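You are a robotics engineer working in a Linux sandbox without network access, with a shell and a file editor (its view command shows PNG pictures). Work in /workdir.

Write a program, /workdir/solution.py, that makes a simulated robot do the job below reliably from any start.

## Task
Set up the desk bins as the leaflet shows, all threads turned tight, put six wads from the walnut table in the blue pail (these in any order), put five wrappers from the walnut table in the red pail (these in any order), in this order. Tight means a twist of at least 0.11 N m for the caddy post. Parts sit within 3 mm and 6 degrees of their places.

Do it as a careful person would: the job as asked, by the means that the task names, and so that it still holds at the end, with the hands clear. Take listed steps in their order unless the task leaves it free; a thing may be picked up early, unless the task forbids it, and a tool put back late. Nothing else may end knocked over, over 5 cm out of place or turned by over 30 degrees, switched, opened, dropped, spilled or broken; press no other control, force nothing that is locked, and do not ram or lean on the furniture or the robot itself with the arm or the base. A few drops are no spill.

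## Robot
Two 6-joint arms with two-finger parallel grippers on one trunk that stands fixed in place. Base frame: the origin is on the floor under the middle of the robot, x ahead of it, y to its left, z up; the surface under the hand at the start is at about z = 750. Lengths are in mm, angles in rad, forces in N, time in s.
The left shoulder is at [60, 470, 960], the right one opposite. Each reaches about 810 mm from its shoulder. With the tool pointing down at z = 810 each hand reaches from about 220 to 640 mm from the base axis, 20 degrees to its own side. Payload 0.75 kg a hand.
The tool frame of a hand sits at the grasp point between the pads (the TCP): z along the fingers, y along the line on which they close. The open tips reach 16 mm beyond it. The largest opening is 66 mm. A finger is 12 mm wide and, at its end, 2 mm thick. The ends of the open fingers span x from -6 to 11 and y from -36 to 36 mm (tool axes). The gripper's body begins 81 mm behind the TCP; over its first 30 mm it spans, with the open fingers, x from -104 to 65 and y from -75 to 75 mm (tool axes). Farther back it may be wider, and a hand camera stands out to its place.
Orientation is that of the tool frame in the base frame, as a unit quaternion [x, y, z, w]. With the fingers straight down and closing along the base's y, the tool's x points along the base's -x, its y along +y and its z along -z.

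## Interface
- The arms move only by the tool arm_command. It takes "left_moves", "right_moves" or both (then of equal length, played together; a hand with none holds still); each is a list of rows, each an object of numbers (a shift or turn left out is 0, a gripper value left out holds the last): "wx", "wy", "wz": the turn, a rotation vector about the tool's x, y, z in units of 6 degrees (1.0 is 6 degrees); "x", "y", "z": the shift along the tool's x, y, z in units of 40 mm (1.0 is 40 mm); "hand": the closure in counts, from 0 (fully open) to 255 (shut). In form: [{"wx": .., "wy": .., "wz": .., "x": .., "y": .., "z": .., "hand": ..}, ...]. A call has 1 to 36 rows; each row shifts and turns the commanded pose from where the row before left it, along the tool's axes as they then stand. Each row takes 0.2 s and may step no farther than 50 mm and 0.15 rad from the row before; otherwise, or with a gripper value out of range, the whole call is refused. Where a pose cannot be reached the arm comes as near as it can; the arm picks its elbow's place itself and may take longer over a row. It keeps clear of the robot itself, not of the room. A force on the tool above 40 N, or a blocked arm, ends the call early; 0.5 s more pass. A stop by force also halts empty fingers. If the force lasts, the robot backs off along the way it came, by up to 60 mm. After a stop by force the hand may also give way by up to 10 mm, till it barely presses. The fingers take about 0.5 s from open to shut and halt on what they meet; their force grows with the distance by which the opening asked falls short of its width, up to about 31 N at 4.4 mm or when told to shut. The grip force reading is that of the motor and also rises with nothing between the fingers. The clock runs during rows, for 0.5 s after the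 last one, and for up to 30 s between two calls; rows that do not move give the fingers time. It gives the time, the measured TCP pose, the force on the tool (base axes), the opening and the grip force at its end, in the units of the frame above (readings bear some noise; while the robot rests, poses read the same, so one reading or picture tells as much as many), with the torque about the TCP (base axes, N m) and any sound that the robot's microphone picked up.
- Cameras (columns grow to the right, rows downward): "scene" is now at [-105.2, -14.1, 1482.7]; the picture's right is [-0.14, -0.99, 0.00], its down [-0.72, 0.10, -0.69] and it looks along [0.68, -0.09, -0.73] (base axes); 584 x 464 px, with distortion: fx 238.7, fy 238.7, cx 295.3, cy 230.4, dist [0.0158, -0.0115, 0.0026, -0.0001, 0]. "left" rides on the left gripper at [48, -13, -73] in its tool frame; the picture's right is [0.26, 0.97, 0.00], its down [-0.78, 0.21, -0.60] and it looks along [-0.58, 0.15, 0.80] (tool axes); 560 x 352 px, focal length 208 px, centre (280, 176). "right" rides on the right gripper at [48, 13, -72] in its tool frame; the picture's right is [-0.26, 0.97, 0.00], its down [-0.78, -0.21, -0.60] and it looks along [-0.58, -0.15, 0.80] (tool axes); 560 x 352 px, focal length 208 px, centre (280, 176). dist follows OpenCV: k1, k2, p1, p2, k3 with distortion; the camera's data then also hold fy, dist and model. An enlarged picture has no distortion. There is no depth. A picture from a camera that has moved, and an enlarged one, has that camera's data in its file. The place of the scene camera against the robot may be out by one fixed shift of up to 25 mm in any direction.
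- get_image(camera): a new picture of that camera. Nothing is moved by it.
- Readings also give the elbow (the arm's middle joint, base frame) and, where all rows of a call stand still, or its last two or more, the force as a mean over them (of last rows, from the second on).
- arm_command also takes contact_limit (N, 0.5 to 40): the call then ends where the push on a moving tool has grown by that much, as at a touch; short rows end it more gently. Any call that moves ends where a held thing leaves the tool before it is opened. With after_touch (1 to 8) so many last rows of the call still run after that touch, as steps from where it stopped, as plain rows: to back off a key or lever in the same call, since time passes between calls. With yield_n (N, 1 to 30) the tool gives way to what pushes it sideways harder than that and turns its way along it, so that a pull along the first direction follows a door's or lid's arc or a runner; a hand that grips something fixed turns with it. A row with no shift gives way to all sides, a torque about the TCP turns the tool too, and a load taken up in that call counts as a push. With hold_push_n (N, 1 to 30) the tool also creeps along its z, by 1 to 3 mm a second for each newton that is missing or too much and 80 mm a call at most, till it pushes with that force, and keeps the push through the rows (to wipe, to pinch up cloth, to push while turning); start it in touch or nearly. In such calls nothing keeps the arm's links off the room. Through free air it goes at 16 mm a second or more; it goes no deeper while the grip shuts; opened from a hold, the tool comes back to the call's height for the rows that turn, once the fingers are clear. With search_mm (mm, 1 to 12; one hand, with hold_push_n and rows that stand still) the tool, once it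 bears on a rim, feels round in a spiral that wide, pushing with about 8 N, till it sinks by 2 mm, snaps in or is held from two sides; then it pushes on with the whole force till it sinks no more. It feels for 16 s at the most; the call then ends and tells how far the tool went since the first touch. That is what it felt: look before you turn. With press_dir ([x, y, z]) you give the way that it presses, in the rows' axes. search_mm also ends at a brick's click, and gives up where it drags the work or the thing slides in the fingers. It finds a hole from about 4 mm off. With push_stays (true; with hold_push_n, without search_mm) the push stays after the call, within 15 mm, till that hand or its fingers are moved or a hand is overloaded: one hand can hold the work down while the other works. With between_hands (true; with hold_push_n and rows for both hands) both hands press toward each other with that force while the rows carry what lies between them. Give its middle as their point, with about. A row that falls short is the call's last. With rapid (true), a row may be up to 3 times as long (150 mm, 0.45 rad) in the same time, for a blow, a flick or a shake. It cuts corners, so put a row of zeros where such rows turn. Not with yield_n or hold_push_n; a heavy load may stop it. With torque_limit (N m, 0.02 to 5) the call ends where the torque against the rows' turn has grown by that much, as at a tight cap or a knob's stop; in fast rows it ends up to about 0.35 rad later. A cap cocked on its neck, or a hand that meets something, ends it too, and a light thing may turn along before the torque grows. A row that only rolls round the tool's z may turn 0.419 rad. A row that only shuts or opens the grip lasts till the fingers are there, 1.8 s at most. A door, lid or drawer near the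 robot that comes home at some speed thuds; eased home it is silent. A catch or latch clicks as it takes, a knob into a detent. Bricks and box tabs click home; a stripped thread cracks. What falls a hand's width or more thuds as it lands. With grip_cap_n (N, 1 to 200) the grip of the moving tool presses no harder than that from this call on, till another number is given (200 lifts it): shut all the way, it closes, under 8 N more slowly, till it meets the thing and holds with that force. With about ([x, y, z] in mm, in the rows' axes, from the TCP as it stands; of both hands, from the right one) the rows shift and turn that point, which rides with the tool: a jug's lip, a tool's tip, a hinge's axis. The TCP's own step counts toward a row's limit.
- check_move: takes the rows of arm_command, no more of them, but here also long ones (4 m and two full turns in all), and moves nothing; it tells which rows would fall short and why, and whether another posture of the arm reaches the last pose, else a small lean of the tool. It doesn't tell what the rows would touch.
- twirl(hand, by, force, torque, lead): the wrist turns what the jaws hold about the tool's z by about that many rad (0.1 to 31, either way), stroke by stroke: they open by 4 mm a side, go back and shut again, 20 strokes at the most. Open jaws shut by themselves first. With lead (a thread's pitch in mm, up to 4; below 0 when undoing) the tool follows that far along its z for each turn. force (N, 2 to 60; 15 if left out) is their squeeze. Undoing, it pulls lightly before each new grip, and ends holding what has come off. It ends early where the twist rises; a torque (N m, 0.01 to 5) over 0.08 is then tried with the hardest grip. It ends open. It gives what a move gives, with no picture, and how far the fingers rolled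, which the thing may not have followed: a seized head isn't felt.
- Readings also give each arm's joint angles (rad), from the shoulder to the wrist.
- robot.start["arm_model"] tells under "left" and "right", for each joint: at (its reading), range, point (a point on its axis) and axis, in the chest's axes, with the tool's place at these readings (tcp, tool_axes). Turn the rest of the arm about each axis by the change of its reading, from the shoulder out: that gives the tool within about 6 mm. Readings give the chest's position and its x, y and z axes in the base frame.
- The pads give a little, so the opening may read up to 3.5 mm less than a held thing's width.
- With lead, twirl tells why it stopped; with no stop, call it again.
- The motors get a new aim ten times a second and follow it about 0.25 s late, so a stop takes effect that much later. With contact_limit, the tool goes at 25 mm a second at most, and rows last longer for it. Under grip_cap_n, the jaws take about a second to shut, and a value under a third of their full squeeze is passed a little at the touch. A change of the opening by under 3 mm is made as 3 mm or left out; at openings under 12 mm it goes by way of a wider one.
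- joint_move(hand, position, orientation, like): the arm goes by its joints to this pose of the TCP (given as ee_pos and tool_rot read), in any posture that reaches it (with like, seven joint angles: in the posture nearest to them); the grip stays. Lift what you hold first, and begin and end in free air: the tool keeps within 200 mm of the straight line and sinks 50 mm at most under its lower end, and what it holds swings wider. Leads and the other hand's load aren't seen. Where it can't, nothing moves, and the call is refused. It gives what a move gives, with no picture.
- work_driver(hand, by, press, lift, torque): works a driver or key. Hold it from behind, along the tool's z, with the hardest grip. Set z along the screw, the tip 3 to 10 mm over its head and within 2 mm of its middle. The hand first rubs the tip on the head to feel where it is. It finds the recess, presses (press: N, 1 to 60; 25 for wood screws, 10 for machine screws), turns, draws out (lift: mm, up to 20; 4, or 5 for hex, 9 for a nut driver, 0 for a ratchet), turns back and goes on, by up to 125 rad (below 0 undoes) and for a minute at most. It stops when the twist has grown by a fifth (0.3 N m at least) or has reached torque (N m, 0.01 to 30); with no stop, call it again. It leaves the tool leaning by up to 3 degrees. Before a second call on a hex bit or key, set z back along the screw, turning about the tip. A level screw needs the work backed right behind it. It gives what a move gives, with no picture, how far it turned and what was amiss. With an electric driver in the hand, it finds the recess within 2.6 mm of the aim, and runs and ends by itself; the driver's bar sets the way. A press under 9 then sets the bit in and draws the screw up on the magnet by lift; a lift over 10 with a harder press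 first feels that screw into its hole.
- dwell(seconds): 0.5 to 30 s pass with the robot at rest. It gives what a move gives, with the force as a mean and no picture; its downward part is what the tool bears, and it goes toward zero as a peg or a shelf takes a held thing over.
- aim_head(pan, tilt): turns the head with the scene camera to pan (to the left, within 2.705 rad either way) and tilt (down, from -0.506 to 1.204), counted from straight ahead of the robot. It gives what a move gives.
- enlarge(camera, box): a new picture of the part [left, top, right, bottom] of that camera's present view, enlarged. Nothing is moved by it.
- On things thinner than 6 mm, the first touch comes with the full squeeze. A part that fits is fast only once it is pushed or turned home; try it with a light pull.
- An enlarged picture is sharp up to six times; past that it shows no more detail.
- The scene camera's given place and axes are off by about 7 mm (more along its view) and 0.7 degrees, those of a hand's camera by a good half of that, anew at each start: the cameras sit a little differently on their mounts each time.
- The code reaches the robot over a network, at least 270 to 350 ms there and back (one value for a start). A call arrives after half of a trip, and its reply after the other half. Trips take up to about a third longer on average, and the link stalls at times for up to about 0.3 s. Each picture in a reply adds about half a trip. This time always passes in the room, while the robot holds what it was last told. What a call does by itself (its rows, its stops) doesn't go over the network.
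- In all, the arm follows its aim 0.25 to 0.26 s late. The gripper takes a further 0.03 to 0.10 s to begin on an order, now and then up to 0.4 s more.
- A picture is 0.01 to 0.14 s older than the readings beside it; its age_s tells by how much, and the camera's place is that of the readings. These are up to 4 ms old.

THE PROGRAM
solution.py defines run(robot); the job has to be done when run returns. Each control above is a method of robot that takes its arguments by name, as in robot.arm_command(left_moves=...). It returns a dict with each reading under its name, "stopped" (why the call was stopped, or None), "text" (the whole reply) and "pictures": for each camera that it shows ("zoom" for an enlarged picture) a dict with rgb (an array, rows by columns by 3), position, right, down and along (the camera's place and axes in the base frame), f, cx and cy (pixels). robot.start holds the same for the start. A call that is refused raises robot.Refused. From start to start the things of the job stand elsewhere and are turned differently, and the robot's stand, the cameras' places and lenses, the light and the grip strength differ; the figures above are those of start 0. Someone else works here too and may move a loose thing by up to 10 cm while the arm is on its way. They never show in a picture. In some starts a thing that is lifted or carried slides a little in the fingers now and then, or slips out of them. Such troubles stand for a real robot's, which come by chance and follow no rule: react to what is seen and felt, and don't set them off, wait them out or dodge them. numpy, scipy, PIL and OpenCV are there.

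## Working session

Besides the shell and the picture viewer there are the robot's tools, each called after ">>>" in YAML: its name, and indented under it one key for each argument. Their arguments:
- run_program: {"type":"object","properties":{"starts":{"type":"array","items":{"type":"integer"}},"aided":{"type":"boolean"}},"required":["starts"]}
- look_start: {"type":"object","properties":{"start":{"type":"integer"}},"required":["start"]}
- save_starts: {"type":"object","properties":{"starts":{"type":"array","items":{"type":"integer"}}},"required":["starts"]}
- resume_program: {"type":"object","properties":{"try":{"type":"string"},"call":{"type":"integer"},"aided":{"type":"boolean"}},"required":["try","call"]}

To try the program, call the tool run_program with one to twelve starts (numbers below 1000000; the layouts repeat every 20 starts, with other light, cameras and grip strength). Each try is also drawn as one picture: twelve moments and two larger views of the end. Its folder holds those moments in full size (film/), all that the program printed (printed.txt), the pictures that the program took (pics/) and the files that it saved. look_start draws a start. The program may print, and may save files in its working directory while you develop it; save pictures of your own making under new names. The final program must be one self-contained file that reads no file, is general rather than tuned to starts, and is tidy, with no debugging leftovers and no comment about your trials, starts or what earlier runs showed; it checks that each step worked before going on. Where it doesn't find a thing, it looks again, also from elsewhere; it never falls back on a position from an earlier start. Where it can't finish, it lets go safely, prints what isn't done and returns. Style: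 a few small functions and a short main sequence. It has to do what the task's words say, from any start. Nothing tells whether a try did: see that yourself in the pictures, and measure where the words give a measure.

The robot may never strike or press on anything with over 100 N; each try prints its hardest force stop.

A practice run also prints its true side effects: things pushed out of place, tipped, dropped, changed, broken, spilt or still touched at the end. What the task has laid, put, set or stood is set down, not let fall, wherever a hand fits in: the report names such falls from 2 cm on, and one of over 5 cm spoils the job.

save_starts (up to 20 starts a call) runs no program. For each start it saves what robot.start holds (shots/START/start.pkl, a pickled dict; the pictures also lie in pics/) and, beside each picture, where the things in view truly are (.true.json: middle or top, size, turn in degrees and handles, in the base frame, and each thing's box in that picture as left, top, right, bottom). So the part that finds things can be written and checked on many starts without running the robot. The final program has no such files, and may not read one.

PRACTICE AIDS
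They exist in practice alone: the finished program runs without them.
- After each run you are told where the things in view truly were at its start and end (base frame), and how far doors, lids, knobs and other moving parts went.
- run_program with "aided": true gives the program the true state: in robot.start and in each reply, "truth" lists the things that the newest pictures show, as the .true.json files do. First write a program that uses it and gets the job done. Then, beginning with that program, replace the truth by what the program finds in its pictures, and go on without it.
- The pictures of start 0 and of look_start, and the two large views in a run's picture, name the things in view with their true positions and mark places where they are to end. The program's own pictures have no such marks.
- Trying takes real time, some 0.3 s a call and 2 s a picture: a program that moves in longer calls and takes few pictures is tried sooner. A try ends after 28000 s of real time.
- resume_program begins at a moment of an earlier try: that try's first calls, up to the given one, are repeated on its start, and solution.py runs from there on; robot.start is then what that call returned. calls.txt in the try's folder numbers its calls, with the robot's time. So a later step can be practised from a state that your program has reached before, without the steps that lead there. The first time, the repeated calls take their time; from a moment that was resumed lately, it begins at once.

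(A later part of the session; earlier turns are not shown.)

```bash
cd /workdir && cat src/30_vision.py src/40_arm.py
```

```text
# ---------------------------------------------------------------- seeing

HUES = {'red': (-5, 14, 0.42), 'orange': (25, 11, 0.58), 'yellow': (54, 16, 0.35),
        'green': (130, 35, 0.25), 'blue': (217, 18, 0.45)}  # hue, its spread, least saturation
ON_TABLE = np.array([30, 30, 0.01, 1e-5, 1e-5, 0.3])  # how far a pose may differ from its guess
FREE = np.array([30, 30, 30, 0.3, 0.3, 0.3])


class View:
    """A picture and the pose of its camera; hidden marks the pixels that show the robot's fingers."""

    def __init__(self, picture, pose):
        self.rgb = cv2.GaussianBlur(picture['rgb'].astype(np.float32), (0, 0), 0.9)
        self.hsv = cv2.cvtColor(self.rgb, cv2.COLOR_RGB2HSV)
        self.f, self.centre, self.pose = picture['f'], np.array([picture['cx'], picture['cy']]) - 0.5, pose
        self.hidden = np.zeros(self.rgb.shape[:2], np.uint8)
        self.masks = {}

    def project(self, points):
        local = (points - self.pose[:3, 3]) @ self.pose[:3, :3]
        return self.centre + self.f * local[..., :2] / np.maximum(local[..., 2:], 5)

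    def at_height(self, pixels, z):
        ray = np.insert((np.asarray(pixels) - self.centre) / self.f, 2, 1, axis=-1) @ self.pose[:3, :3].T
        return self.pose[:3, 3] + ray * (z - self.pose[2, 3]) / np.minimum(ray[..., 2:], -0.05)

    def scale(self, points):
        """Pixels to the mm."""
        return self.f / np.maximum((points - self.pose[:3, 3]) @ self.pose[:3, 2], 5)

    def mask(self, colour):
        if colour not in self.masks:
            hue, saturation, value = cv2.split(self.hsv)
            if colour == 'any':
                mask = value >= 0
            elif colour in ('grey', 'lit'):
                mask = (saturation < 0.42) & (self.rgb[..., 0] - self.rgb[..., 2] < 0.08 * value + 1)
            else:
                middle, spread, least = HUES[colour]
                mask = (abs((hue - middle + 180) % 360 - 180) < spread) & (saturation > least) & (value > 14)
            self.masks[colour] = (mask & (self.hidden == 0)).astype(np.uint8)
        return self.masks[colour]

    def cover(self, points, image=None, value=1):
        """Paints the convex hull of the points."""
        image = np.zeros_like(self.hidden) if image is None else image
        hull = cv2.convexHull(np.clip(self.project(points) * 16, -1e6, 1e6).round().astype(np.int32))
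        return cv2.fillConvexPoly(image, hull, value, shift=4)

    def silhouette(self, part, pose, colour=None, above=0):
        image = np.zeros_like(self.hidden)
        for piece in (piece for piece in part.pieces if piece.colour != 'lit'):
            area = self.cover(apply(pose, piece.above(above)))
            if piece.window is not None:
                area &= self.cover(apply(pose, piece.window))
            image[area > 0] = not piece.hole and colour in (None, piece.colour)
        return image


def sample(image, pixels, outside=0):
    pixels = pixels.astype(np.float32)
    return cv2.remap(image, pixels[..., 0], pixels[..., 1], cv2.INTER_LINEAR, borderValue=outside)


def depth_in(hull, pixels):
    """How far the pixels lie inside a convex polygon."""
    along = unit(np.roll(hull, -1, 0) - hull)
    inward = np.stack([-along[:, 1], along[:, 0]], 1)
    return (pixels @ inward.T - (hull * inward).sum(1)).min(1)


def hull_of(view, points):
    pixels = view.project(points)
    order = cv2.convexHull(pixels.astype(np.float32), returnPoints=False)[:, 0]
    return order, pixels[order]


def outline(view, part, pose):
    """For each piece: its colour, the points on its visible outline and their outward normals in the picture."""
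    hulls = {piece: hull_of(view, apply(pose, piece.corners)) for piece in part.pieces}
    for index, (piece, (order, hull)) in enumerate(hulls.items()):
        steps = np.roll(hull, -1, 0) - hull
        ends = np.cumsum(np.linalg.norm(steps, axis=1))
        places = np.interp(np.linspace(0, ends[-1], int(np.clip(ends[-1] / 5, 24, 160)), endpoint=False),
                           np.r_[0, ends], np.arange(len(ends) + 1))
        side = places.astype(int)
        corners = piece.corners[order]
        points = corners[side] + (np.roll(corners, -1, 0) - corners)[side] * (places - side)[:, None]
        normals = unit(np.stack([steps[side, 1], -steps[side, 0]], 1))
        pixels = view.project(apply(pose, points))
        seen = points[:, 2] >= part.sunk
        if piece.window is None:
            covers = [cover for other, (_, cover) in hulls.items() if other is not piece and other.window is None]
        else:
            seen &= depth_in(hull_of(view, apply(pose, piece.window))[1], pixels) > 2
            covers = [hull_of(view, apply(pose, other.above(points[0, 2])))[1] for other in part.pieces[index:]
                      if other.window is None and other.corners[:, 2].max() > points[0, 2] + 1]
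        for cover in covers:
            seen &= depth_in(cover, pixels) < -1
        if seen.any():
            yield piece.colour, points[seen], normals[seen] * (-1 if piece.hole else 1)


def find_edges(view, colour, pixels, normals, reach):
    """Seeks the edge of a colour along each normal; gives where it is, whether it was found, and whether it is in view."""
    offsets = np.arange(-reach - 3, reach + 3.1, 0.5)
    line = pixels[:, None] + normals[:, None] * offsets[:, None]
    across = 1.5 * np.stack([-normals[:, 1], normals[:, 0]], 1)[:, None]
    rgb = sum(sample(view.rgb, line + k * across) for k in (-1, 0, 1)) / 3
    steps, inside = rgb[:, 5:-7] - rgb[:, 7:-5], sample(view.mask(colour).astype(np.float32), line)
    slope = steps.mean(2) if colour == 'lit' else np.linalg.norm(steps, axis=2)
    apart = 1 if colour == 'lit' else 1 - 0.8 * inside[:, 12:]
    free = sample((view.hidden == 0).astype(np.float32), line) > 0.99
    free = free[:, :-12] & free[:, 12:] & free[:, 6:-6]
    offsets = offsets[6:-6]
    score = slope * inside[:, :-12] * apart * free * np.exp(-0.5 * (offsets / reach) ** 2)
    score = score[:, 1:-1] * (slope[:, 1:-1] >= np.maximum(slope[:, :-2], slope[:, 2:]))
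    best, rows = score.argmax(1) + 1, np.arange(len(pixels))
    before, peak, after = (slope[rows, best + k] for k in (-1, 0, 1))
    offset = offsets[best] + 0.25 * (before - after) / np.minimum(before - 2 * peak + after, -1e-6)
    return pixels + normals * offset[:, None], score.max(1) > 0.5, free[:, len(offsets) // 2]


def fit(sights, guess, spread, reaches=(7, 4, 2, 1.2), edges=outline):
    """Draws the outline of a shape onto the edges in the pictures; sights are pairs of a view and the shape.

    Gives the pose and the share of the visible outline that lies on an edge.
    """
    pose, share = guess, 0.0
    for reach in reaches:
        matches, in_view = [], 0
        for view, shape in sights:
            for colour, points, normals in edges(view, shape, pose):
                placed = apply(pose, points)
                span = float(np.clip(reach * np.median(view.scale(placed)), 2, 40))
                targets, found, free = find_edges(view, colour, view.project(placed), normals, span)
                matches.append((view, points[found], normals[found], targets[found], span))
                in_view += free.sum()
        for _ in range(4):
            normal, gradient, close = np.diag(spread ** -2.0), change_between(pose, guess) / spread ** 2, 0
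            for view, points, normals, targets, span in matches:
                placed = apply(pose, points)
                pixels, scale = view.project(placed), view.scale(placed)
                miss = ((targets - pixels) * normals).sum(1)
                outward = -((pixels - view.centre) * normals).sum(1) / view.f
                pull = np.column_stack([normals, outward]) @ view.pose[:3, :3].T * scale[:, None]
                rows = np.hstack([pull, np.cross(placed - pose[:3, 3], pull)])
                weight = 0.3 / (1 + (miss / max(0.7, span / 4)) ** 2)
                normal += rows.T @ (rows * weight[:, None])
                gradient += rows.T @ (weight * miss)
                close += (abs(miss) < np.maximum(1.2, 0.7 * scale)).sum()
            pose = nudged(pose, np.linalg.solve(normal, gradient))
            share = close / max(in_view, 30)
    return pose, share


def best_shift(view, part, pose, slack):
    """Slides the part's silhouette over the mask of its colour; gives the best score and the pose there."""
    middle = apply(pose, [0, 0, part.height / 2])
    margin = int(np.clip(5 * view.scale(middle), 2, 12))
    shape, whole = view.silhouette(part, pose, part.colour, part.sunk), view.silhouette(part, pose, part.colour)
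    around = cv2.dilate(shape, np.ones((2 * margin + 1,) * 2, np.uint8))
    if shape.sum() < 20:
        return -1.0, pose
    x, y, width, height = cv2.boundingRect(around)
    around &= 1 - whole
    template = (shape / shape.sum() - 0.7 * around / max(around.sum(), 1))[y:y + height, x:x + width]
    pad = int(slack * view.scale(middle)) + 1
    mask = np.pad(view.mask(part.colour), pad)[y:y + height + 2 * pad, x:x + width + 2 * pad]
    scores = cv2.matchTemplate(mask.astype(np.float32), template.astype(np.float32), cv2.TM_CCORR)
    _, score, _, peak = cv2.minMaxLoc(scores)
    moved = view.at_height(view.project(middle) + np.array(peak) - pad, middle[2])
    return score, slide(*(moved - middle)) @ pose


def blobs(view, mask, z, least_area):
    """The middles, at height z, of the mask's patches that are at least so large (mm^2)."""
    _, _, stats, middles = cv2.connectedComponentsWithStats(mask)
    points = view.at_height(middles[1:], z)
    return points[stats[1:, cv2.CC_STAT_AREA] > least_area * view.scale(points) ** 2]


def search(view, part, guesses, slack):
    """The best match of a part near any of the guessed poses, and its score."""
    score, pose = max((best_shift(view, part, guess, slack) for guess in guesses), key=lambda found: found[0], default=(-1, None))
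    return (score, pose) if pose is None else best_shift(view, part, pose, 15)


def stitch(tiles):
    """One picture from enlarged pictures that share a camera."""
    f = tiles[0]['f']
    corners = np.array([(np.array(corner) - [tile['cx'], tile['cy']]) * f / tile['f']
                        for tile in tiles for corner in ((0, 0), tile['rgb'].shape[1::-1])])
    cx, cy = -corners.min(0)
    rgb = np.zeros((*np.ptp(corners, axis=0).astype(int)[::-1], 3), np.uint8)
    for tile in tiles:
        k = f / tile['f']
        warp = np.array([[k, 0, cx - 0.5 - k * (tile['cx'] - 0.5)], [0, k, cy - 0.5 - k * (tile['cy'] - 0.5)]])
        cv2.warpAffine(tile['rgb'], warp, rgb.shape[1::-1], rgb, borderMode=cv2.BORDER_TRANSPARENT)
    return dict(tiles[0], rgb=rgb, cx=cx, cy=cy)


def disc(diameter):
    return cv2.getStructuringElement(cv2.MORPH_ELLIPSE, (int(diameter) | 1,) * 2)


class TableMap:
    """A view redrawn as from straight above, at the height of the litter, without the parts that are known."""

    def __init__(self, view, xs, ys, known, whole_table=False):
        self.eye, self.cell = view.pose[:3, 3], 1.5 if whole_table else 0.5
        grid = np.meshgrid(np.arange(*xs, self.cell), np.arange(*ys, self.cell), [TABLE + 12], indexing='ij')
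        self.points = np.stack(grid, -1)[:, :, 0]
        pixels = view.project(self.points)
        blur = 0.4 * self.cell * view.scale(self.points.mean((0, 1)))
        colour = np.log(8 + sample(cv2.GaussianBlur(view.rgb, (0, 0), blur) if blur > 0.8 else view.rgb, pixels))
        covered = view.hidden | (view.hsv[..., 2] < 0.5)
        for part, pose in known.items():
            covered |= view.silhouette(part, pose)
        self.open = 1 - cv2.dilate(sample(covered, pixels, 1), self.disc(13 if whole_table else 7))
        if whole_table:
            self.open &= self.between_edges(colour)
        self.light = colour.mean(2)
        grain = abs(self.light - cv2.GaussianBlur(self.light, (0, 0), 2.5))
        self.rough = (cv2.GaussianBlur(grain, (0, 0), 2) > (0.04 if whole_table else 0.03)) & self.open
        self.yellow = sample(view.mask('yellow'), pixels)
        self.bare = self.open & (1 - cv2.morphologyEx(self.rough, cv2.MORPH_OPEN, self.disc(10)))

    def disc(self, diameter):
        return disc(diameter / self.cell)

    def between_edges(self, colour):
        """Marks the columns between the table's left and right edge."""
        ys = self.points[0, :, 1]
        steps = np.linalg.norm(np.roll(colour, 4, 1) - np.roll(colour, -4, 1), axis=2)
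        edges = ys[np.ma.median(np.ma.array(steps, mask=self.open == 0), axis=0).filled(1) > 0.13]
        return (ys > max(edges[edges < -430], default=-np.inf)) & (ys < min(edges[edges > 430], default=np.inf))

    def leaflet(self):
        """Points on the largest patterned thing at the back of the table."""
        behind = (self.points[..., 0] > 640) & (abs(self.points[..., 1]) < 470)
        _, labels, stats, _ = cv2.connectedComponentsWithStats(self.rough & behind)
        cells = labels == 1 + np.argmax(np.r_[stats[1:, cv2.CC_STAT_AREA], 0])
        return self.points[cells & (cells.sum() > 2500)][:, :2]

    def litter(self):
        """The kind and pose of each crumpled thing."""
        solid = cv2.morphologyEx(self.rough | self.yellow & self.open, cv2.MORPH_CLOSE, self.disc(8))
        count, labels = cv2.connectedComponents(cv2.morphologyEx(solid, cv2.MORPH_OPEN, self.disc(19)))
        for label in range(1, count):
            patch = labels == label
            around = self.light[(cv2.dilate(patch.astype(np.uint8), self.disc(22)) > patch) & (self.open > 0)]
            for cells in self.split(np.argwhere(patch)):
                points, yellow, light = (layer[tuple(cells.T)] for layer in (self.points, self.yellow, self.light))
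                middle = points.mean(0)
                smear = 5 * (middle - self.eye)[:2] / (middle - self.eye)[2]
                sizes, axes = np.linalg.eigh(np.cov(points[:, :2].T) - np.outer(smear, smear))
                pale = len(around) and np.percentile(light, 85) > np.median(around) + 0.05
                if len(cells) * self.cell ** 2 > 600 and sizes[1] < 28 ** 2 and (pale or yellow.mean() > 0.22):
                    yield 'wrapper' if yellow.mean() > 0.22 else 'wad', on_table(*middle[:2], np.arctan2(axes[1, 1], axes[0, 1]))

    def split(self, cells):
        """Parts a patch that is as large as two or three things."""
        count = int(len(cells) * self.cell ** 2 / 2400 + 0.4)
        if not 2 <= count <= 4:
            return [cells]
        labels = cv2.kmeans(cells.astype(np.float32), count, None, (cv2.TERM_CRITERIA_MAX_ITER, 20, 0), 3, cv2.KMEANS_PP_CENTERS)[1]
        return [cells[labels[:, 0] == k] for k in range(count)]

    def bare_spots(self, radius):
        """Places with nothing but table for that far round."""
        room = cv2.distanceTransform(np.pad(self.bare.astype(np.uint8), 1), cv2.DIST_L2, 5)[1:-1, 1:-1] * self.cell
        return self.points[::14, ::14][room[::14, ::14] > radius][:, :2]

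# ---------------------------------------------------------------- the arms

UPPER_ARM, FOREARM, HAND = 305.9, 300.0, 199.7
LOWEST = np.array([-2.2, -1.2, 0.36, -2.4, 0.25, -2.92])
HIGHEST = np.array([2.2, 1.39, 2.6, 2.4, 2.10, 2.92])
DOWN = spin(Y, np.pi)
STICTION = np.array([0.16, 0.7, 0.4, 0.16, 0.22, 0.18]) * DEG  # how far each joint trails its command
SWAY = np.outer([-2.2, 2, -1.8, 1.6, -1.4, 1.2, -1, 0.8, -0.6, 0.4, 0], STICTION * [1, 1, -1, 1, 1, 1])
ERROR_SPREAD = np.r_[np.array([0.7, 0.7, 0.9, 2.5, 2.5, 3.5]) * DEG,  # offsets of the joints
                     12, 12, 10, 0.5 * DEG, 0.5 * DEG,  # place of the shoulder
                     0.4, 0.4, 0.8, 0.2 * DEG, 0.2 * DEG, 0.2 * DEG]  # place of the camera
FINGER = np.array([(16, -3.5, 8, 0, 2), (-20, -14, 16, 3, 18), (-47, -26, 26, 5, 28), (-80, -26, 26, 5, 28)])  # z, xs, ys
HAND_BOXES = (((-20, 35), (-75, 75), (-115, -79)), ((35, 65), (-38, 38), (-105, -72)),
              ((-104, -20), (-38, 38), (-160, -105)), ((-38, 38), (-38, 38), (-200, -115)))


def joint_frames(angles):
    """The frames of the six joints and of the tool, seen from the shoulder."""
    frames, pose = [], np.eye(4)
    for k, (axis, length) in enumerate(zip((Z, Y, Y, Z, Y, Z), (0, UPPER_ARM, FOREARM, 0, 0, HAND))):
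        frames.append(pose @ spin(axis, angles[..., k]))
        pose = frames[-1] @ slide(z=length)
    return frames + [pose]


def joint_angles(tool, least_bend=0.0):
    """The angles that give the tool this pose, seen from the shoulder; a stretched arm where it is too far."""
    x, y, z = np.moveaxis(tool[..., :3, 3] - HAND * tool[..., :3, 2], -1, 0)
    bend = np.arccos(np.clip((x * x + y * y + z * z - UPPER_ARM ** 2 - FOREARM ** 2) / (2 * UPPER_ARM * FOREARM), -1, 1))
    swing, bend = np.arctan2(y, x), np.maximum(bend, least_bend)
    lift = np.arctan2(np.hypot(x, y), z) - np.arctan2(FOREARM * np.sin(bend), UPPER_ARM + FOREARM * np.cos(bend))
    wrist = spin(Y, -lift - bend) @ spin(Z, -swing) @ tool
    return np.stack([swing, lift, bend, np.arctan2(wrist[..., 1, 2], wrist[..., 0, 2]),
                     np.arccos(np.clip(wrist[..., 2, 2], -1, 1)), np.arctan2(wrist[..., 2, 1], -wrist[..., 2, 0])], -1)


def droop(angles):
    """How far the arm's weight pulls each joint from its command."""
    outreach = np.linalg.norm(joint_frames(angles)[-1][..., :2, 3], axis=-1)
    return (np.array([0, 0.1, 0.35, 0, 0, 0]) + np.multiply.outer(outreach, [0, 0.0019, 0, 0, 0, 0])) * DEG


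def leeway(angles):
    """How far the joints are from the nearest end of their ranges."""
    return np.minimum(angles - LOWEST, HIGHEST - angles).min(-1)


def paced(aims, speed):
    """Joint angles along a path through the aims, for each row of at most so many mm."""
    aims = np.vstack([np.linspace(a, b, 2 + int(abs(b - a).max() / 0.02))[:-1] for a, b in zip(aims, aims[1:])] + [aims[-1]])
    poses = joint_frames(aims)[-1]
    steps = change_between(poses[:-1], poses[1:])
    spent = np.cumsum(np.maximum(np.linalg.norm(steps[:, :3], axis=1) / speed, np.linalg.norm(steps[:, 3:], axis=1) / 0.14))
    marks = np.linspace(0, spent[-1], 2 + int(spent[-1]))[1:]
    return np.stack([np.interp(marks, np.r_[0, spent], column) for column in aims.T], 1)


def finger_points(opening, side, depths=(16, 9, 2, -6, -14, -23, -34, -47, -63, -80)):
    sections = np.stack([np.interp(np.negative(depths), -FINGER[:, 0], column) for column in FINGER.T], 1)
    points = np.vstack([block((left, (left + right) / 2, right), (inner, outer), (z,)) for z, left, right, inner, outer in sections])
    return (points + [0, opening / 2, 0]) * [1, side, 1]


def finger_edges(view, opening, pose):
    """The outline of the fingertips in the hand's camera; pose is that of the tool, taken about the camera."""
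    lines = (((13.9, 13.7, -11), (8.85, 2.8, 14.2), 12), ((6.6, 0, 16), (-2, 0, 16), 6), ((-1.8, 0.07, 14.2), (-13.9, 3.4, -20), 12))
    for (start, end, count), side in itertools.product(lines, (1, -1)):
        points = (np.linspace(start, end, count) + [0, opening / 2, 0]) * [1, side, 1] - view.pose[:3, 3]
        along = unit(np.gradient(view.project(apply(pose, points)), axis=0))
        yield 'any', points, along @ [[0, 1], [-1, 0]]


def camera_pose(picture):
    return frame(picture['position'], np.stack([picture['right'], picture['down'], picture['along']], 1))


def zoom(robot, camera, wide, pixels, margin=8):
    """An enlarged picture that holds these pixels of the camera's wide view."""
    size = np.array(wide.rgb.shape[1::-1], float)
    pixels = np.clip(pixels + 0.5, 0, size)
    extent = size * np.clip(((np.ptp(pixels, axis=0) + 2 * margin) / size).max(), 0.07, 1)
    corner = np.clip((pixels.min(0) + pixels.max(0) - extent) / 2, 0, size - extent)
    return robot.enlarge(camera=camera, box=[*map(float, corner), *map(float, corner + extent)])['pictures']['zoom']


class Arm:
    """Moves an arm to true poses, making up for its calibrated errors and for the friction in its joints."""

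    def __init__(self, robot, side):
        self.robot, self.side, self.sign = robot, side, 1 if side == 'left' else -1
        self.shoulder = slide(60, 470 * self.sign, 960)
        self.given_mount = frame((48.1, -12.7 * self.sign, -72.7), np.transpose(
            [[0.256 * self.sign, 0.9666, 0], [-0.7755, 0.2054 * self.sign, -0.597], [-0.5772, 0.1528 * self.sign, 0.8022]]))
        self.mount = self.given_mount
        self.wide = View(robot.start['pictures'][side], self.mount)
        self.error, self.sightings = np.zeros(len(ERROR_SPREAD)), []
        self.home = joint_angles(slide(220, 50 * self.sign, 120) @ DOWN)
        self.load, self.load_pose = None, None  # the part in the hand and its pose in the tool's frame
        self.read(robot.start)
        self.aim, self.trim = self.angles - droop(self.angles), np.zeros(6)  # the command, and what it needs beyond the droop

    def read(self, reply):
        tool = frame(reply[f'{self.side}_ee_pos'], Rotation.from_quat(reply[f'{self.side}_tool_rot']).as_matrix())
        self.angles = joint_angles(inverse(self.shoulder) @ tool)
        self.opening, self.force = reply[f'{self.side}_grip_width'], np.array(reply[f'{self.side}_contact_force'])
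        return reply

    def true_frames(self, angles, error=None):
        error = self.error if error is None else error
        base = nudged(self.shoulder, np.r_[error[6:11], 0])
        return [base @ pose for pose in joint_frames(angles + error[:6])]

    def angles_for(self, pose, least_bend=0.0):
        base = nudged(self.shoulder, np.r_[self.error[6:11], 0])
        return joint_angles(inverse(base) @ pose, least_bend) - self.error[:6]

    def bearing(self, pose):
        return np.arctan2(pose[..., 1, 3] - self.shoulder[1, 3], pose[..., 0, 3] - self.shoulder[0, 3])

    @property
    def pose(self):
        return self.true_frames(self.angles)[-1]

    def command(self, rows, **options):
        return self.read(self.robot.arm_command(**{f'{self.side}_moves': rows}, **options))

    def send(self, aims, **options):
        """Runs the command through these joint angles, one to a row; gives why it was stopped, or None."""
        poses = joint_frames(np.vstack([self.aim, aims]))[-1]
        steps = change_between(np.eye(4), inverse(poses[:-1]) @ poses[1:]) / np.repeat([40, 6 * DEG], 3)
        rows = [dict(zip(('x', 'y', 'z', 'wx', 'wy', 'wz'), map(float, step))) for step in steps]
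        for first in range(0, len(rows), 36):
            reply = self.command(rows[first:first + 36], **options)
            if reply['stopped'] or 'out of reach' in reply['text']:
                self.aim = self.angles - droop(self.angles) + self.trim
                return reply['stopped'] or 'out of reach'
        self.aim = aims[-1]
        return None

    def follow(self, path, speed=40, **options):
        """Moves through a list of joint angles at so many mm a row; the command leads each joint by its friction."""
        path = np.vstack([self.angles, path])
        lead = self.trim - droop(path[1:]) + STICTION * np.tanh(np.diff(path, axis=0) / (0.1 * DEG))
        aims = np.vstack([self.aim, np.stack([path[:-1] + lead, path[1:] + lead], 1).reshape(-1, 6)])
        return self.send(paced(aims, speed), **options)

    def line(self, start, end):
        """The joint angles along the straight line between two poses, or as near to it as the arm reaches."""
        change = change_between(start, end)
        count = 2 + int(max(np.linalg.norm(change[:3]) / 20, np.linalg.norm(change[3:]) / 0.15))
        return self.angles_for(np.array([nudged(start, change * share) for share in np.linspace(0, 1, count)]), LOWEST[2] - 0.06)

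    def go(self, pose, speed=15, **options):
        return self.follow(self.line(self.pose, pose)[1:], speed, **options)

    def settle(self, pose, tolerance=0.9, tries=3):
        """Corrects the command until the tool has come to this pose; a fading sway frees the joints from their friction."""
        goal = self.angles_for(pose, LOWEST[2] - 0.06)
        for _ in range(tries):
            off = change_between(self.pose, pose)
            if max(*abs(off[:3] / [1, 1, 2]), 100 * np.linalg.norm(off[3:])) < tolerance or self.send(goal - droop(goal) + self.trim + SWAY):
                break
            self.trim = self.trim + 0.7 * (goal - self.angles)

    def press(self, force, rows, **options):
        """Runs the rows while the tool pushes straight down."""
        reply = self.command(rows, hold_push_n=force, press_dir=(-self.pose[2, :3]).tolist(), **options)
        self.aim = self.angles - droop(self.angles) + self.trim
        return reply

    def relax(self):
        """Takes the command back to where the tool is, so that it presses on nothing."""
        self.send(paced(np.array([self.aim, self.angles - droop(self.angles) + self.trim]), 20))

    def grip(self, opening, **options):
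        """Opens the fingers that far; 0 shuts them on what lies between."""
        if opening == 0 or abs(opening - self.opening) > 2:
            self.command([{'hand': float(np.interp(opening, (0, 19, 35, 50, 66), (255, 180, 120, 60, 0)))}], **options)
        return self.opening

    def rest_at(self, angles):
        """Ends a move with a joint move, after which the commanded pose is known again."""
        tool = self.shoulder @ joint_frames(angles)[-1]
        with contextlib.suppress(self.robot.Refused):
            self.read(self.robot.joint_move(hand=self.side, position=tool[:3, 3].tolist(),
                                            orientation=Rotation.from_matrix(tool[:3, :3]).as_quat().tolist()))
            self.aim, self.trim = angles, np.zeros(6)

    def hide(self, view, whole_hand=False):
        """Marks where the fingers, or all of the hand, stand in a view."""
        for side in (1, -1):
            fingers = finger_points(self.opening - 1.6, side, (16, -20, -48)) * [1.1, 1.04, 1.03]
            view.cover(apply(self.pose, fingers), view.hidden)
        for box in HAND_BOXES if whole_hand else ():
            view.cover(apply(self.pose, block(*box)), view.hidden)
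        return view

    def look(self, points):
        """An enlarged view of these points from the hand's camera."""
        picture = zoom(self.robot, self.side, self.wide, self.wide.project(apply(inverse(self.pose), points)))
        self.angles = joint_angles(inverse(self.shoulder) @ camera_pose(picture) @ inverse(self.given_mount))
        return self.hide(View(picture, self.pose @ nudged(self.mount, self.error[11:])))

    def find_fingers(self):
        """Finds where the camera sits on the hand, from its pictures of the fingertips."""
        sights = []
        for opening in (36, 50, 66):
            self.grip(opening)
            picture = zoom(self.robot, self.side, self.wide, self.wide.project(block((-15, 20), (-46, 46), (-5, 16))))
            sights.append((View(picture, self.given_mount), self.opening))
        self.mount = fit_mount(sights, self.given_mount)

    def calibrate(self):
        """Fits the arm's errors to all sightings: joint angles, a landmark's pose in the camera and its true pose."""
        angles, seen, true = map(np.array, zip(*self.sightings))

        def misses(scaled):
            error = scaled * ERROR_SPREAD
            off = change_between(true, self.true_frames(angles, error)[-1] @ nudged(self.mount, error[11:]) @ seen)
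            return np.r_[(off / [0.6, 0.6, 0.8, 0.3 * DEG, 0.3 * DEG, 0.15 * DEG]).ravel(), scaled]

        self.error = least_squares(misses, self.error / ERROR_SPREAD, loss='soft_l1', f_scale=1.5).x * ERROR_SPREAD


def fit_mount(sights, mount):
    guess = slide(*mount[:3, 3])
    shifts = block(*[np.arange(-11, 11.1)] * 3)
    scores = 0
    for view, opening in sights:
        for _, points, normals in finger_edges(view, opening, guess):
            pixels = view.project(apply(guess, points[::2]) + shifts[:, None])
            step = sample(view.rgb, pixels + 4 * normals[::2]) - sample(view.rgb, pixels - 4 * normals[::2])
            scores = scores + np.minimum(np.linalg.norm(step, axis=2), 25).sum(1)
    found, share = fit(sights, slide(*shifts[scores.argmax()]) @ guess, np.repeat([3, 0.15 * DEG], 3), (1.5, 1, 0.6), finger_edges)
    return guess @ inverse(found) @ mount
```

```bash
cd /workdir && cat src/50_bench.py src/60_routes.py src/70_handling.py
```

```text
# ---------------------------------------------------------------- what is where on the table

LOOSE = (BLUE_PAIL, RED_PAIL, YELLOW_RING, GREEN_RING, KNOB, RED_SIGN, BLUE_SIGN, POST)
TABLE_X, TABLE_Y = (205, 880), (-760, 760)


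class Bench:
    """The robot, and the poses of all things as they were last seen."""

    def __init__(self, robot):
        self.robot = robot
        self.left, self.right = self.arms = Arm(robot, 'left'), Arm(robot, 'right')
        self.poses, self.mounted = {}, set()
        self.wide = self.map = None
        self.failures, self.chance = 0, np.random.default_rng(0)  # after a failure, other grips get their chance
        self.leaflet = np.array([[TABLE_X[1], -100], [TABLE_X[1], 100], [TABLE_X[1] + 50, 0]])

    def aim_head(self):
        self.robot.aim_head(pan=0, tilt=0.85)
        picture = self.robot.get_image(camera='scene')['pictures']['scene']
        self.wide = View(picture, camera_pose(picture))

    def look(self, points, margin=4):
        """An enlarged view of these points from the scene camera."""
        return View(zoom(self.robot, 'scene', self.wide, self.wide.project(points), margin), self.wide.pose)

    def overview(self):
        pixels = self.wide.project(block(TABLE_X, TABLE_Y, (TABLE, TABLE + 20)))
        (left, top), (right, bottom) = np.clip([pixels.min(0), pixels.max(0)], 0, self.wide.rgb.shape[1::-1])
        cuts = np.linspace(left, right, 4)
        tiles = [zoom(self.robot, 'scene', self.wide, np.array([[a, top - 6], [b, bottom]]), 3) for a, b in zip(cuts, cuts[1:])]
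        return View(stitch(tiles), self.wide.pose)

    def place_caddy(self, pose):
        self.poses[CADDY] = on_table(*pose[:2, 3], yaw_of(pose))
        self.poses.update({part: self.poses[CADDY] @ SEATS[part] for part in self.mounted})

    def find_caddy(self, view, spread=ON_TABLE):
        """The caddy's pose: near where it was, or else where its blue and its red side show."""
        shape = assembly(self.mounted)
        sides = (blobs(view, view.mask(part.colour), TABLE + (75 if part in self.mounted else PLATE), 900) for part in (BLUE_PAIL, RED_PAIL))
        guesses = [on_table(*(blue + red)[:2] / 2, np.arctan2(*(red - blue)[1::-1])) @ slide(y=-WELL_Y)
                   for blue, red in itertools.product(*sides) if abs(np.linalg.norm((red - blue)[:2]) - 2 * WELL_X) < 25]
        for guess in (self.poses.get(CADDY), search(view, shape, guesses, 20)[1]):
            if guess is not None:
                pose, share = fit([(self.look(apply(guess, shape.corners)), shape)], guess, spread, (10, 7, 4, 2, 1.2, 1.2))
                if share > 0.6:
                    return pose
        raise Trouble('the caddy is not to be seen')

    def measure(self, part, guess, slack=25, spread=ON_TABLE):
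        """The pose of a part near the guess, from an enlarged picture, or None."""
        view = self.look(apply(guess, part.corners), 4 + slack / 5)
        pose, share = fit([(view, part)], search(view, part, [guess], slack)[1], spread)
        return pose if share > 0.45 else None

    def find(self, part, view):
        """Seeks a loose part on the whole table; the colour of parts that were found before is passed over."""
        lift = RACK_FLOOR if part.sunk else 0
        seeds = blobs(view, view.mask(part.colour), TABLE + lift + (part.height + part.sunk) / 2, 250)
        if part is POST and BLUE_SIGN in self.poses:
            seeds = np.vstack([seeds, apply(self.poses[BLUE_SIGN], [0, 35, 0])])
        seeds = [seed for seed in seeds if TABLE_X[0] < seed[0] < TABLE_X[1] and TABLE_Y[0] < seed[1] < TABLE_Y[1]]
        score, pose = search(view, part, [on_table(*seed[:2], yaw, lift) for seed in seeds for yaw in part.yaws], part.radius + 20)
        if score < 0.3:
            return None
        pose, share = fit([(view, part)], pose, ON_TABLE)
        return pose if share > 0.45 else None

    def survey(self):
        """Looks at the whole table and finds the loose parts and the litter anew."""
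        view = self.overview()
        self.poses = {part: pose for part, pose in self.poses.items() if part in (CADDY, RACK)}
        self.place_caddy(self.find_caddy(view))
        for part in (*self.poses, *(part for part in LOOSE if part not in self.mounted)):
            pose = self.poses[part] if part in self.poses else self.find(part, view)
            if pose is not None:
                self.poses[part] = pose
                if part is not RACK:
                    area = cv2.dilate(view.silhouette(part, pose, above=part.sunk), disc(5))
                    for colour in {piece.colour for piece in part.pieces}:
                        view.mask(colour)[area > 0] = 0
        for part, offset in ((BLUE_SIGN, 0), (RED_SIGN, 35)):
            if part in self.poses and part not in self.mounted:
                self.poses[RACK] = self.poses[part] @ slide(0, offset, -RACK_FLOOR)
        if BLUE_SIGN not in self.poses and RED_SIGN in self.poses and RED_SIGN not in self.mounted:
            self.poses[BLUE_SIGN] = self.poses[RACK] @ slide(z=RACK_FLOOR)  # hidden behind the red one
        self.map = TableMap(view, TABLE_X, TABLE_Y, self.poses, whole_table=True)
        self.leaflet = cv2.convexHull(np.vstack([self.leaflet, self.map.leaflet()]).astype(np.float32))[:, 0]
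        for name, pose in self.map.litter():
            if depth_in(self.leaflet, pose[None, :2, 3])[0] < -8 and pose[0, 3] < TABLE_X[1] - 60:
                self.poses[scrap(name)] = pose

    def room(self, changes=()):
        """The room as it is, or with some things elsewhere or, for None, gone."""
        return Room({part: pose for part, pose in {**self.poses, **dict(changes)}.items() if pose is not None}, self.leaflet)

    def arm_for(self, part):
        return self.left if part in (KNOB, BLUE_PAIL, YELLOW_RING) or part.name == 'wad' else self.right

    def litter(self, *names):
        return [part for part in self.poses if part.name in names]


# ---------------------------------------------------------------- keeping clear

PLATFORM_X, PLATFORM_TOP = 210.0, 835.0


def box_points(*spans):
    points = block(*(np.linspace(a, b, 2 + int((b - a) / 25)) for a, b in spans))
    return points[((points == points.min(0)) | (points == points.max(0))).any(1)]


HAND_POINTS = np.vstack([box_points(*box) for box in HAND_BOXES])


class Room:
    """The table, the robot's platform, the leaflet and the things on the table."""

    def __init__(self, poses, leaflet):
        tubes = [(*apply(pose, [x, y, 0])[:2], middle, half, pose[2, 3] + bottom, pose[2, 3] + top)
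                 for part, pose in poses.items() for x, y, middle, half, bottom, top in part.tubes]
        for a, b in zip(leaflet, np.roll(leaflet, 1, 0)):
            tubes += [(x + 12, y, 0, 15, TABLE, TABLE + 330) for x, y in np.linspace(a, b, 2 + int(np.linalg.norm(b - a) / 18))[1:]]
        self.tubes = np.array(tubes, np.float32)

    def gaps(self, points, enough=40, table=TABLE):
        """The distance of each point from the nearest thing, as far as it is below enough."""
        x, y, z = np.moveaxis(points.astype(np.float32), -1, 0)
        platform = np.maximum(0.9 * (x - PLATFORM_X) + 0.4 * (z - TABLE), z - PLATFORM_TOP)
        gaps = np.minimum(np.minimum(z - table, platform), enough)
        least, most = points.min((0, 1), initial=1e4), points.max((0, 1), initial=-1e4)
        for middle_x, middle_y, middle, half, bottom, top in self.tubes:
            span = middle + half + enough
            if not (least[0] - span < middle_x < most[0] + span and least[1] - span < middle_y < most[1] + span):
                continue
            near = (abs(x - middle_x) < span) & (abs(y - middle_y) < span) & (z < top + enough)
            beside = abs(np.hypot(x[near] - middle_x, y[near] - middle_y) - middle) - half
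            above = np.maximum(z[near] - top, bottom - z[near])
            gap = np.hypot(np.maximum(beside, 0), np.maximum(above, 0)) + np.minimum(np.maximum(beside, above), 0)
            gaps[near] = np.minimum(gaps[near], gap)
        return gaps

    def clearance(self, arm, angles, opening, load=None, enough=40):
        """For each row of joint angles, how near the hand, the forearm and the load's points come to anything."""
        frames = arm.true_frames(np.reshape(angles, (-1, 6)))
        tip = np.vstack([finger_points(opening, 1), finger_points(opening, -1), np.empty((0, 3)) if load is None else load])
        forearm = apply(frames[2], block((0,), (0,), np.linspace(120, FOREARM, 5)))
        return np.min([self.gaps(apply(frames[-1], tip), enough, TABLE - 10).min(1),
                       self.gaps(apply(frames[-1], HAND_POINTS), enough + 4).min(1) - 4,
                       self.gaps(forearm, enough + 50).min(1) - 50], 0)


def load_points(arm):
    if arm.load is None:
        return None
    corners = arm.load.corners
    return apply(arm.load_pose, corners[::1 + len(corners) // 80])


def route(room, arm, goal, margin):
    """The lowest way up, over and down to the goal's joint angles that keeps clear, else the clearest."""
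    start, end = arm.pose, arm.true_frames(goal)[-1]
    at_ends = room.clearance(arm, [arm.angles, goal], arm.opening, load_points(arm), margin)
    options = []
    for height in min(start[2, 3], end[2, 3]) + np.arange(0, 360, 20):
        up = arm.line(start, slide(z=max(height - start[2, 3], 0)) @ start)
        down = arm.line(slide(z=max(height - end[2, 3], 0)) @ end, end)
        over = np.linspace(up[-1], down[0], 2 + int(abs(down[0] - up[-1]).max() / 0.05))
        path = np.vstack([up, over, down])
        needed = np.repeat([0.7 * at_ends[0] - 1, margin - 1, 0.7 * at_ends[1] - 1], [len(up), len(over), len(down)])
        gaps = room.clearance(arm, path, arm.opening, load_points(arm), margin)
        if leeway(path).min() > -0.15:
            if (gaps >= needed).all():
                return path
            options.append(((gaps - np.minimum(needed, 8)).min(), path))
    spare, path = max(options, key=lambda option: option[0], default=(-99, None))
    if spare < -4:
        raise Trouble(f'the {arm.side} arm has no clear way')
    return path


def travel(bench, arm, goal, margin=22):
    """Takes the hand, and what it holds, to these joint angles."""
    if abs(goal - arm.angles).max() > 0.02:
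        stopped = arm.follow(route(bench.room(), arm, goal, margin), 30 if arm.load else 42)
        if stopped:
            raise Trouble(f'the {arm.side} arm was stopped: {stopped}')


def park(bench, but=None):
    """Takes the empty hands out of the scene camera's sight."""
    for arm in bench.arms:
        if arm is not but and not arm.load and abs(arm.home - arm.angles).max() > 0.05:
            travel(bench, arm, arm.home)
            arm.rest_at(arm.home)


# ---------------------------------------------------------------- calibrating the arms

def viewpoints(bench, arm, count, margin):
    """Joint angles that show the caddy to the hand's camera, as unlike each other and the earlier ones as may be."""
    bearing, slant, roll, away = np.random.default_rng(len(arm.sightings)).uniform(
        (-np.pi, 0, -np.pi, 190), (np.pi, 58 * DEG, np.pi, 380), (2500, 4)).T
    tools = (bench.poses[CADDY] @ spin(Z, bearing) @ spin(Y, slant) @ slide(z=away) @ DOWN @ spin(Z, roll)
             @ spin(Y, 20 * DEG) @ slide(*-arm.mount[:3, 3]))
    angles = arm.angles_for(tools)
    good = (leeway(angles) > 0.1) & (abs(angles[:, 3]) < 1.3) & (tools[:, 2, 2] < -0.5) & (tools[:, 1, 3] * arm.sign > -200)
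    angles = angles[good][:300]
    angles = angles[bench.room().clearance(arm, angles, 66, enough=margin + 1) > margin]
    chosen = [sighting[0] for sighting in arm.sightings] or [arm.home]
    for _ in range(min(count, len(angles))):
        unlike = np.linalg.norm((angles[:, None] - chosen) * [1.5, 1.5, 1.5, 1.2, 1.2, 0.5], axis=2).min(1)
        chosen.append(angles[unlike.argmax()])
    return sorted(chosen[max(len(arm.sightings), 1):], key=lambda angles: angles[5])


def sight_caddy(bench, arm):
    """Finds the caddy in the hand's camera, and refits the arm's errors so that it lies where the scene camera saw it."""
    caddy, rough = bench.poses[CADDY], len(arm.sightings) < 3
    view = arm.look(apply(caddy, block((-150, 150), (-74, 74), (0, 30)) * (1.35 if rough else 1.05)))
    guess = search(view, CADDY, [caddy @ spin(Z, turn * DEG) for turn in (-6, 0, 6)], 70)[1] if rough else caddy
    pose, share = fit([(view, CADDY)], guess, FREE, (14, 8, 4, 2, 1.2, 1.2) if rough else (6, 4, 2, 1.2, 1.2))
    if share > 0.6:
        arm.sightings.append((arm.angles, inverse(view.pose) @ pose, caddy))
        arm.calibrate()


def calibrate(bench, arm, count, margin):
    goal = len(arm.sightings) + count - 1
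    for _ in range(3):
        for angles in viewpoints(bench, arm, goal + 1 - len(arm.sightings), margin):
            travel(bench, arm, angles, margin - 10)
            sight_caddy(bench, arm)
        if len(arm.sightings) >= goal:
            return park(bench)
    raise Trouble(f"the {arm.side} hand's camera does not find the caddy")


def get_ready(bench):
    for arm in bench.arms:
        start = arm.pose
        arm.follow(np.vstack([arm.line(start, slide(z=max(1040 - start[2, 3], 0)) @ start), arm.home]))
        arm.rest_at(arm.home)
    bench.aim_head()
    seen = bench.find_caddy(bench.overview(), FREE)
    bench.place_caddy(seen)
    bench.wide.pose = bench.poses[CADDY] @ inverse(seen) @ bench.wide.pose
    bench.survey()
    for arm in bench.arms:
        arm.find_fingers()
        calibrate(bench, arm, 5, 60)


# ---------------------------------------------------------------- taking and setting down

STAND_OFF = 65.0
LEANS = np.arange(-60, 61, 10) * DEG
ALL_ROUND = np.arange(0, 360, 15) * DEG


@dataclass(eq=False)
class Grips:
    """Poses of the tool in a part's frame, the opening to come with, the widths that mean a hold, and each pose's cost.

    With sweep, the fingertips shut gently and stay on the table, to catch a thing that is widest at its foot.
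    """
    poses: np.ndarray
    opening: float
    widths: tuple
    costs: np.ndarray = 0.0
    sweep: bool = False

    def __post_init__(self):
        self.costs = self.costs + 1.5 * np.arccos(np.clip(-self.poses[:, 2, 2], -1, 1)) ** 2

    def upright(self):
        return Grips(self.poses[self.poses[:, 2, 2] < -0.99], self.opening, self.widths)


def from_above(places, leans=LEANS):
    """Tool poses at these places that close along their y, either way round, and lean about it."""
    return (np.reshape(places, (-1, 1, 1, 4, 4)) @ DOWN @ spin(Z, np.array([[0], [np.pi]])) @ spin(Y, leans)).reshape(-1, 4, 4)


def all_round(radius, z, slope=0.0):
    return spin(Z, ALL_ROUND) @ slide(0, radius, z) @ spin(X, -slope)


def resting(poses, opening, height):
    """The tool poses, raised till the lower fingertip is at this height."""
    tips = apply(poses, block((-3.5, 8), (-opening / 2 - 2, opening / 2 + 2), (16,)))
    return slide(z=height - tips[..., 2].min(1)) @ poses


def litter_grips(turns):
    turn, offset = block(turns, (-5, 0, 5)).T
    poses = resting(from_above(slide(offset) @ spin(Z, turn)), 66, 2.5)
    return Grips(poses, 66, (12, 58), np.repeat(0.8 * turn ** 2 + abs(offset) / 30, 2 * len(LEANS)), sweep=True)


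def sign_grips(side):
    """By an upper corner, with the hand leaning far out to that side and its camera low."""
    poses = from_above(slide(21 * side, 0, 33), np.array([-62, -56, -50, 50, 56, 62]) * DEG)
    return Grips(poses[(poses[:, 0, 2] * side < 0) & (poses[:, 2, 0] < 0)], 20, (1.5, 7))


GRIPS = {'pail': Grips(from_above(all_round(56.2, 113, 4.4 * DEG), LEANS[1:-1]), 30, (0.3, 9)),
         'ring': Grips(resting(from_above(all_round(57.6, 0)), 0, 2), 34, (5, 16)),
         'knob': Grips(from_above(all_round(0, 24)[:12], LEANS[1:-1]), 62, (33, 43)),
         'post': Grips(from_above(all_round(0, 121)[:12], LEANS[2:-2]), 46, (17, 25)),
         'sign': sign_grips(1),
         'wad': litter_grips(np.arange(-90, 76, 15) * DEG),
         'wrapper': litter_grips(np.arange(-30, 31, 10) * DEG)}


def grips_of(part):
    return BY_ONE_WALL if part is CADDY else GRIPS[part.name.split()[-1]]


def merits(bench, arm, part, place, grips, wanted):
    """How well each wanted grip serves with the part at this place; minus infinity where it does not."""
    merit = np.full(len(grips.poses), -np.inf)
    rows = np.flatnonzero(wanted)
    angles = arm.angles_for(place @ grips.poses[rows, None] @ slide(z=[0, -25, -STAND_OFF]))
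    free = leeway(angles).min(1) * (np.ptp(angles, axis=1).max(1) < 1)
    rows, angles, free = rows[free > 0.02], angles[free > 0.02], free[free > 0.02]
    gaps = bench.room({part: place}).clearance(arm, angles, grips.opening, enough=12).reshape(-1, 3).min(1)
    merit[rows] = np.where(gaps > 3, gaps / 12 + 2 * np.minimum(free, 0.3), -np.inf)
    return merit


def choose(bench, part, grips, arms, places=None, start=None):
    """The best arm, grip and place for taking the part from where it is, or from start, to one of the places; or None."""
    options = []
    for arm in arms:
        merit = merits(bench, arm, part, bench.poses[part] if start is None else start, grips, np.ones(len(grips.poses)))
        merit += bench.chance.normal(0, 0.15 * min(bench.failures, 3), len(merit)) - grips.costs
        best = np.isfinite(merit) & (merit >= np.sort(merit)[-min(len(merit), 400 // len([0] if places is None else places) + 20)])
        for place in [None] if places is None else places:
            total = merit if place is None else merit + merits(bench, arm, part, place, grips, best)
            options.append((total.max(), arm, grips.poses[total.argmax()], place))
    merit, *choice = max(options, key=lambda option: option[0])
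    return choice if np.isfinite(merit) else None


def examine(bench, arm, part):
    """Measures a part with the hand's camera; tells whether it was where it had been thought to be."""
    guess = bench.poses[part]
    if part.name in ('wad', 'wrapper'):
        view = arm.look(apply(guess, circle(70, 10)))
        kit = {other: pose for other, pose in bench.poses.items() if other in LOOSE or other in (CADDY, RACK)}
        found = TableMap(view, guess[0, 3] + np.array([-75, 75]), guess[1, 3] + np.array([-75, 75]), kit).litter()
        pose = min((pose for name, pose in found if name == part.name), key=lambda pose: distance(pose, guess), default=None)
        if pose is not None:
            pose = on_table(*pose[:2, 3], yaw_of(guess) + (part.name == 'wrapper') * wrap(2 * (yaw_of(pose) - yaw_of(guess))) / 2)
    else:
        view = arm.look(apply(guess, part.corners * [1.2, 1.2, 1]))
        pose, share = fit([(view, part)], guess, ON_TABLE)
        if share < 0.6:
            pose, share = fit([(view, part)], search(view, part, [guess], 35)[1], ON_TABLE)
        pose = pose if share > 0.5 else None
    if pose is None:
        raise Trouble(f'the {part.name} is no longer where it was')
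    bench.poses[part] = pose
    return distance(pose, guess) < 15 and abs(wrap(yaw_of(pose) - yaw_of(guess))) < 20 * DEG


def close_in(bench, arm, part, grips, grip):
    """Brings the open fingers round the part and shuts them; gives False if it has moved and must be thought over."""
    park(bench, but=arm)
    arm.grip(66)
    travel(bench, arm, arm.angles_for(bench.poses[part] @ grip @ slide(z=-STAND_OFF)))
    if not examine(bench, arm, part):
        return False
    tool = bench.poses[part] @ grip
    arm.grip(grips.opening)
    arm.go(tool @ slide(z=-28))
    arm.settle(tool @ slide(z=-28), 1.5)
    arm.go(tool, 8, contact_limit=10)
    if np.linalg.norm(change_between(arm.pose, tool)[:3]) > 7:
        arm.go(tool @ slide(z=-STAND_OFF))
        raise Trouble(f'the fingers met something on their way to the {part.name}')
    arm.load, arm.load_pose = part, inverse(arm.pose) @ bench.poses.pop(part)
    if grips.sweep:
        arm.press(10, [{}] * 6 + [{'hand': 255}] + [{}] * 8, grip_cap_n=9)
    else:
        arm.grip(0, grip_cap_n=200)
    if not grips.widths[0] < arm.opening < grips.widths[1]:
        release(bench, arm, grips.opening)
        raise Trouble(f'the fingers missed the {part.name}')
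    return True


def take(bench, arm, part, grips, grip):
    if not close_in(bench, arm, part, grips, grip):
        return False
    start, width = arm.pose, arm.opening
    if arm.go(slide(z=15) @ start, 6) or arm.opening < max(grips.widths[0], width - 4):
        arm.go(start, 6, contact_limit=8)
        release(bench, arm, grips.opening)
        raise Trouble(f'the {part.name} did not come up')
    return True


def release(bench, arm, opening):
    """Lets go of the load where it is and backs out."""
    arm.relax()
    bench.poses[arm.load], arm.load = arm.pose @ arm.load_pose, None
    arm.grip(opening)
    arm.go(arm.pose @ slide(z=-45))


def locate_load(bench, arm):
    """Measures how the part lies in the hand, with the hand's camera and the scene camera together."""
    part, guess = replace(arm.load, sunk=0), arm.pose @ arm.load_pose
    corners = apply(guess, part.corners * 1.15)
    sights = [(arm.look(corners), part), (arm.hide(bench.look(corners), whole_hand=True), part)]
    spread = np.r_[4, 4, 4, 0.1, 0.1, 0.1]
    pose, share = fit(sights, guess, spread, (6, 4, 2, 1.2))
    if share < 0.55:
        pose, share = fit(sights, pose, 2 * spread, (16, 10, 6, 4, 2, 1.2))
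    if share < 0.4:
        raise Trouble(f'the {part.name} is not seen in the hand')
    arm.load_pose = inverse(arm.pose) @ pose


def holding(arm, place, above=0.0):
    """The tool's pose that has the load so far above a place."""
    return slide(z=above) @ place @ inverse(arm.load_pose)


def set_down(bench, arm, place):
    opening = grips_of(arm.load).opening
    travel(bench, arm, arm.angles_for(holding(arm, place, 22)))
    if arm.load in LOOSE:
        locate_load(bench, arm)
        arm.go(holding(arm, place, 12))
    arm.go(holding(arm, place, -1.5), 8, contact_limit=8)
    release(bench, arm, opening)


def free_spots(bench, part, near, keep_out=None):
    """Bare places on the table for the part, the nearest to a point first."""
    spots = bench.map.bare_spots(min(part.radius + 12, 70))
    points = np.insert(spots, 2, TABLE + 10, axis=1)[:, None]
    spots = spots[bench.room({part: None}).gaps(points, 120, 0)[:, 0] > part.radius + 22]
    spots = spots[(spots[:, 0] > PLATFORM_X + part.radius + 25) & (spots[:, 0] < 700)]
    if keep_out is not None:
        spots = spots[depth_in(keep_out, spots) < -part.radius]
    return spots[np.argsort(np.linalg.norm(spots - near, axis=1))]


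def shift_to(bench, part, spots, suits):
    """Moves the part to the first of the spots where it can be put so that it suits; gives False if there is none."""
    start, grips, refused = bench.poses[part], grips_of(part), []
    arms = [arm for arm in bench.arms if choose(bench, part, grips, [arm])]
    for spot in spots if arms else ():
        if len(refused) < 25 and all(np.linalg.norm(spot - other) > 35 for other in refused):
            places = [place for place in on_table(*spot, yaw_of(start) + ALL_ROUND[::3]) if suits(place)]
            choice = choose(bench, part, grips, arms, places) if places else None
            if choice:
                arm, grip, place = choice
                if take(bench, arm, part, grips, grip):
                    set_down(bench, arm, place)
                return True
            refused.append(spot)
    return False


def in_easy_reach(arm, spots, farthest=540):
    away = np.linalg.norm(spots - arm.shoulder[:2, 3], axis=1)
    return (away > 270) & (away < farthest)


def pick_for(bench, part, grips, arm, places=None):
    """Takes the part with a grip that serves for one of the places, setting it down on the way if need be; gives the place."""
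    for _ in range(4):
        choice = choose(bench, part, grips, [arm], places)
        if choice:
            if take(bench, arm, part, grips, choice[1]):
                return choice[2]
            continue
        for farthest in (540, 600, 660, 700):
            spots = free_spots(bench, part, bench.poses[part][:2, 3])
            if shift_to(bench, part, spots[in_easy_reach(arm, spots, farthest)], lambda place: choose(bench, part, grips, [arm], places, place)):
                break
        else:
            raise Trouble(f'there is no way to take the {part.name}')
    raise Trouble(f'the {part.name} could not be taken')
```

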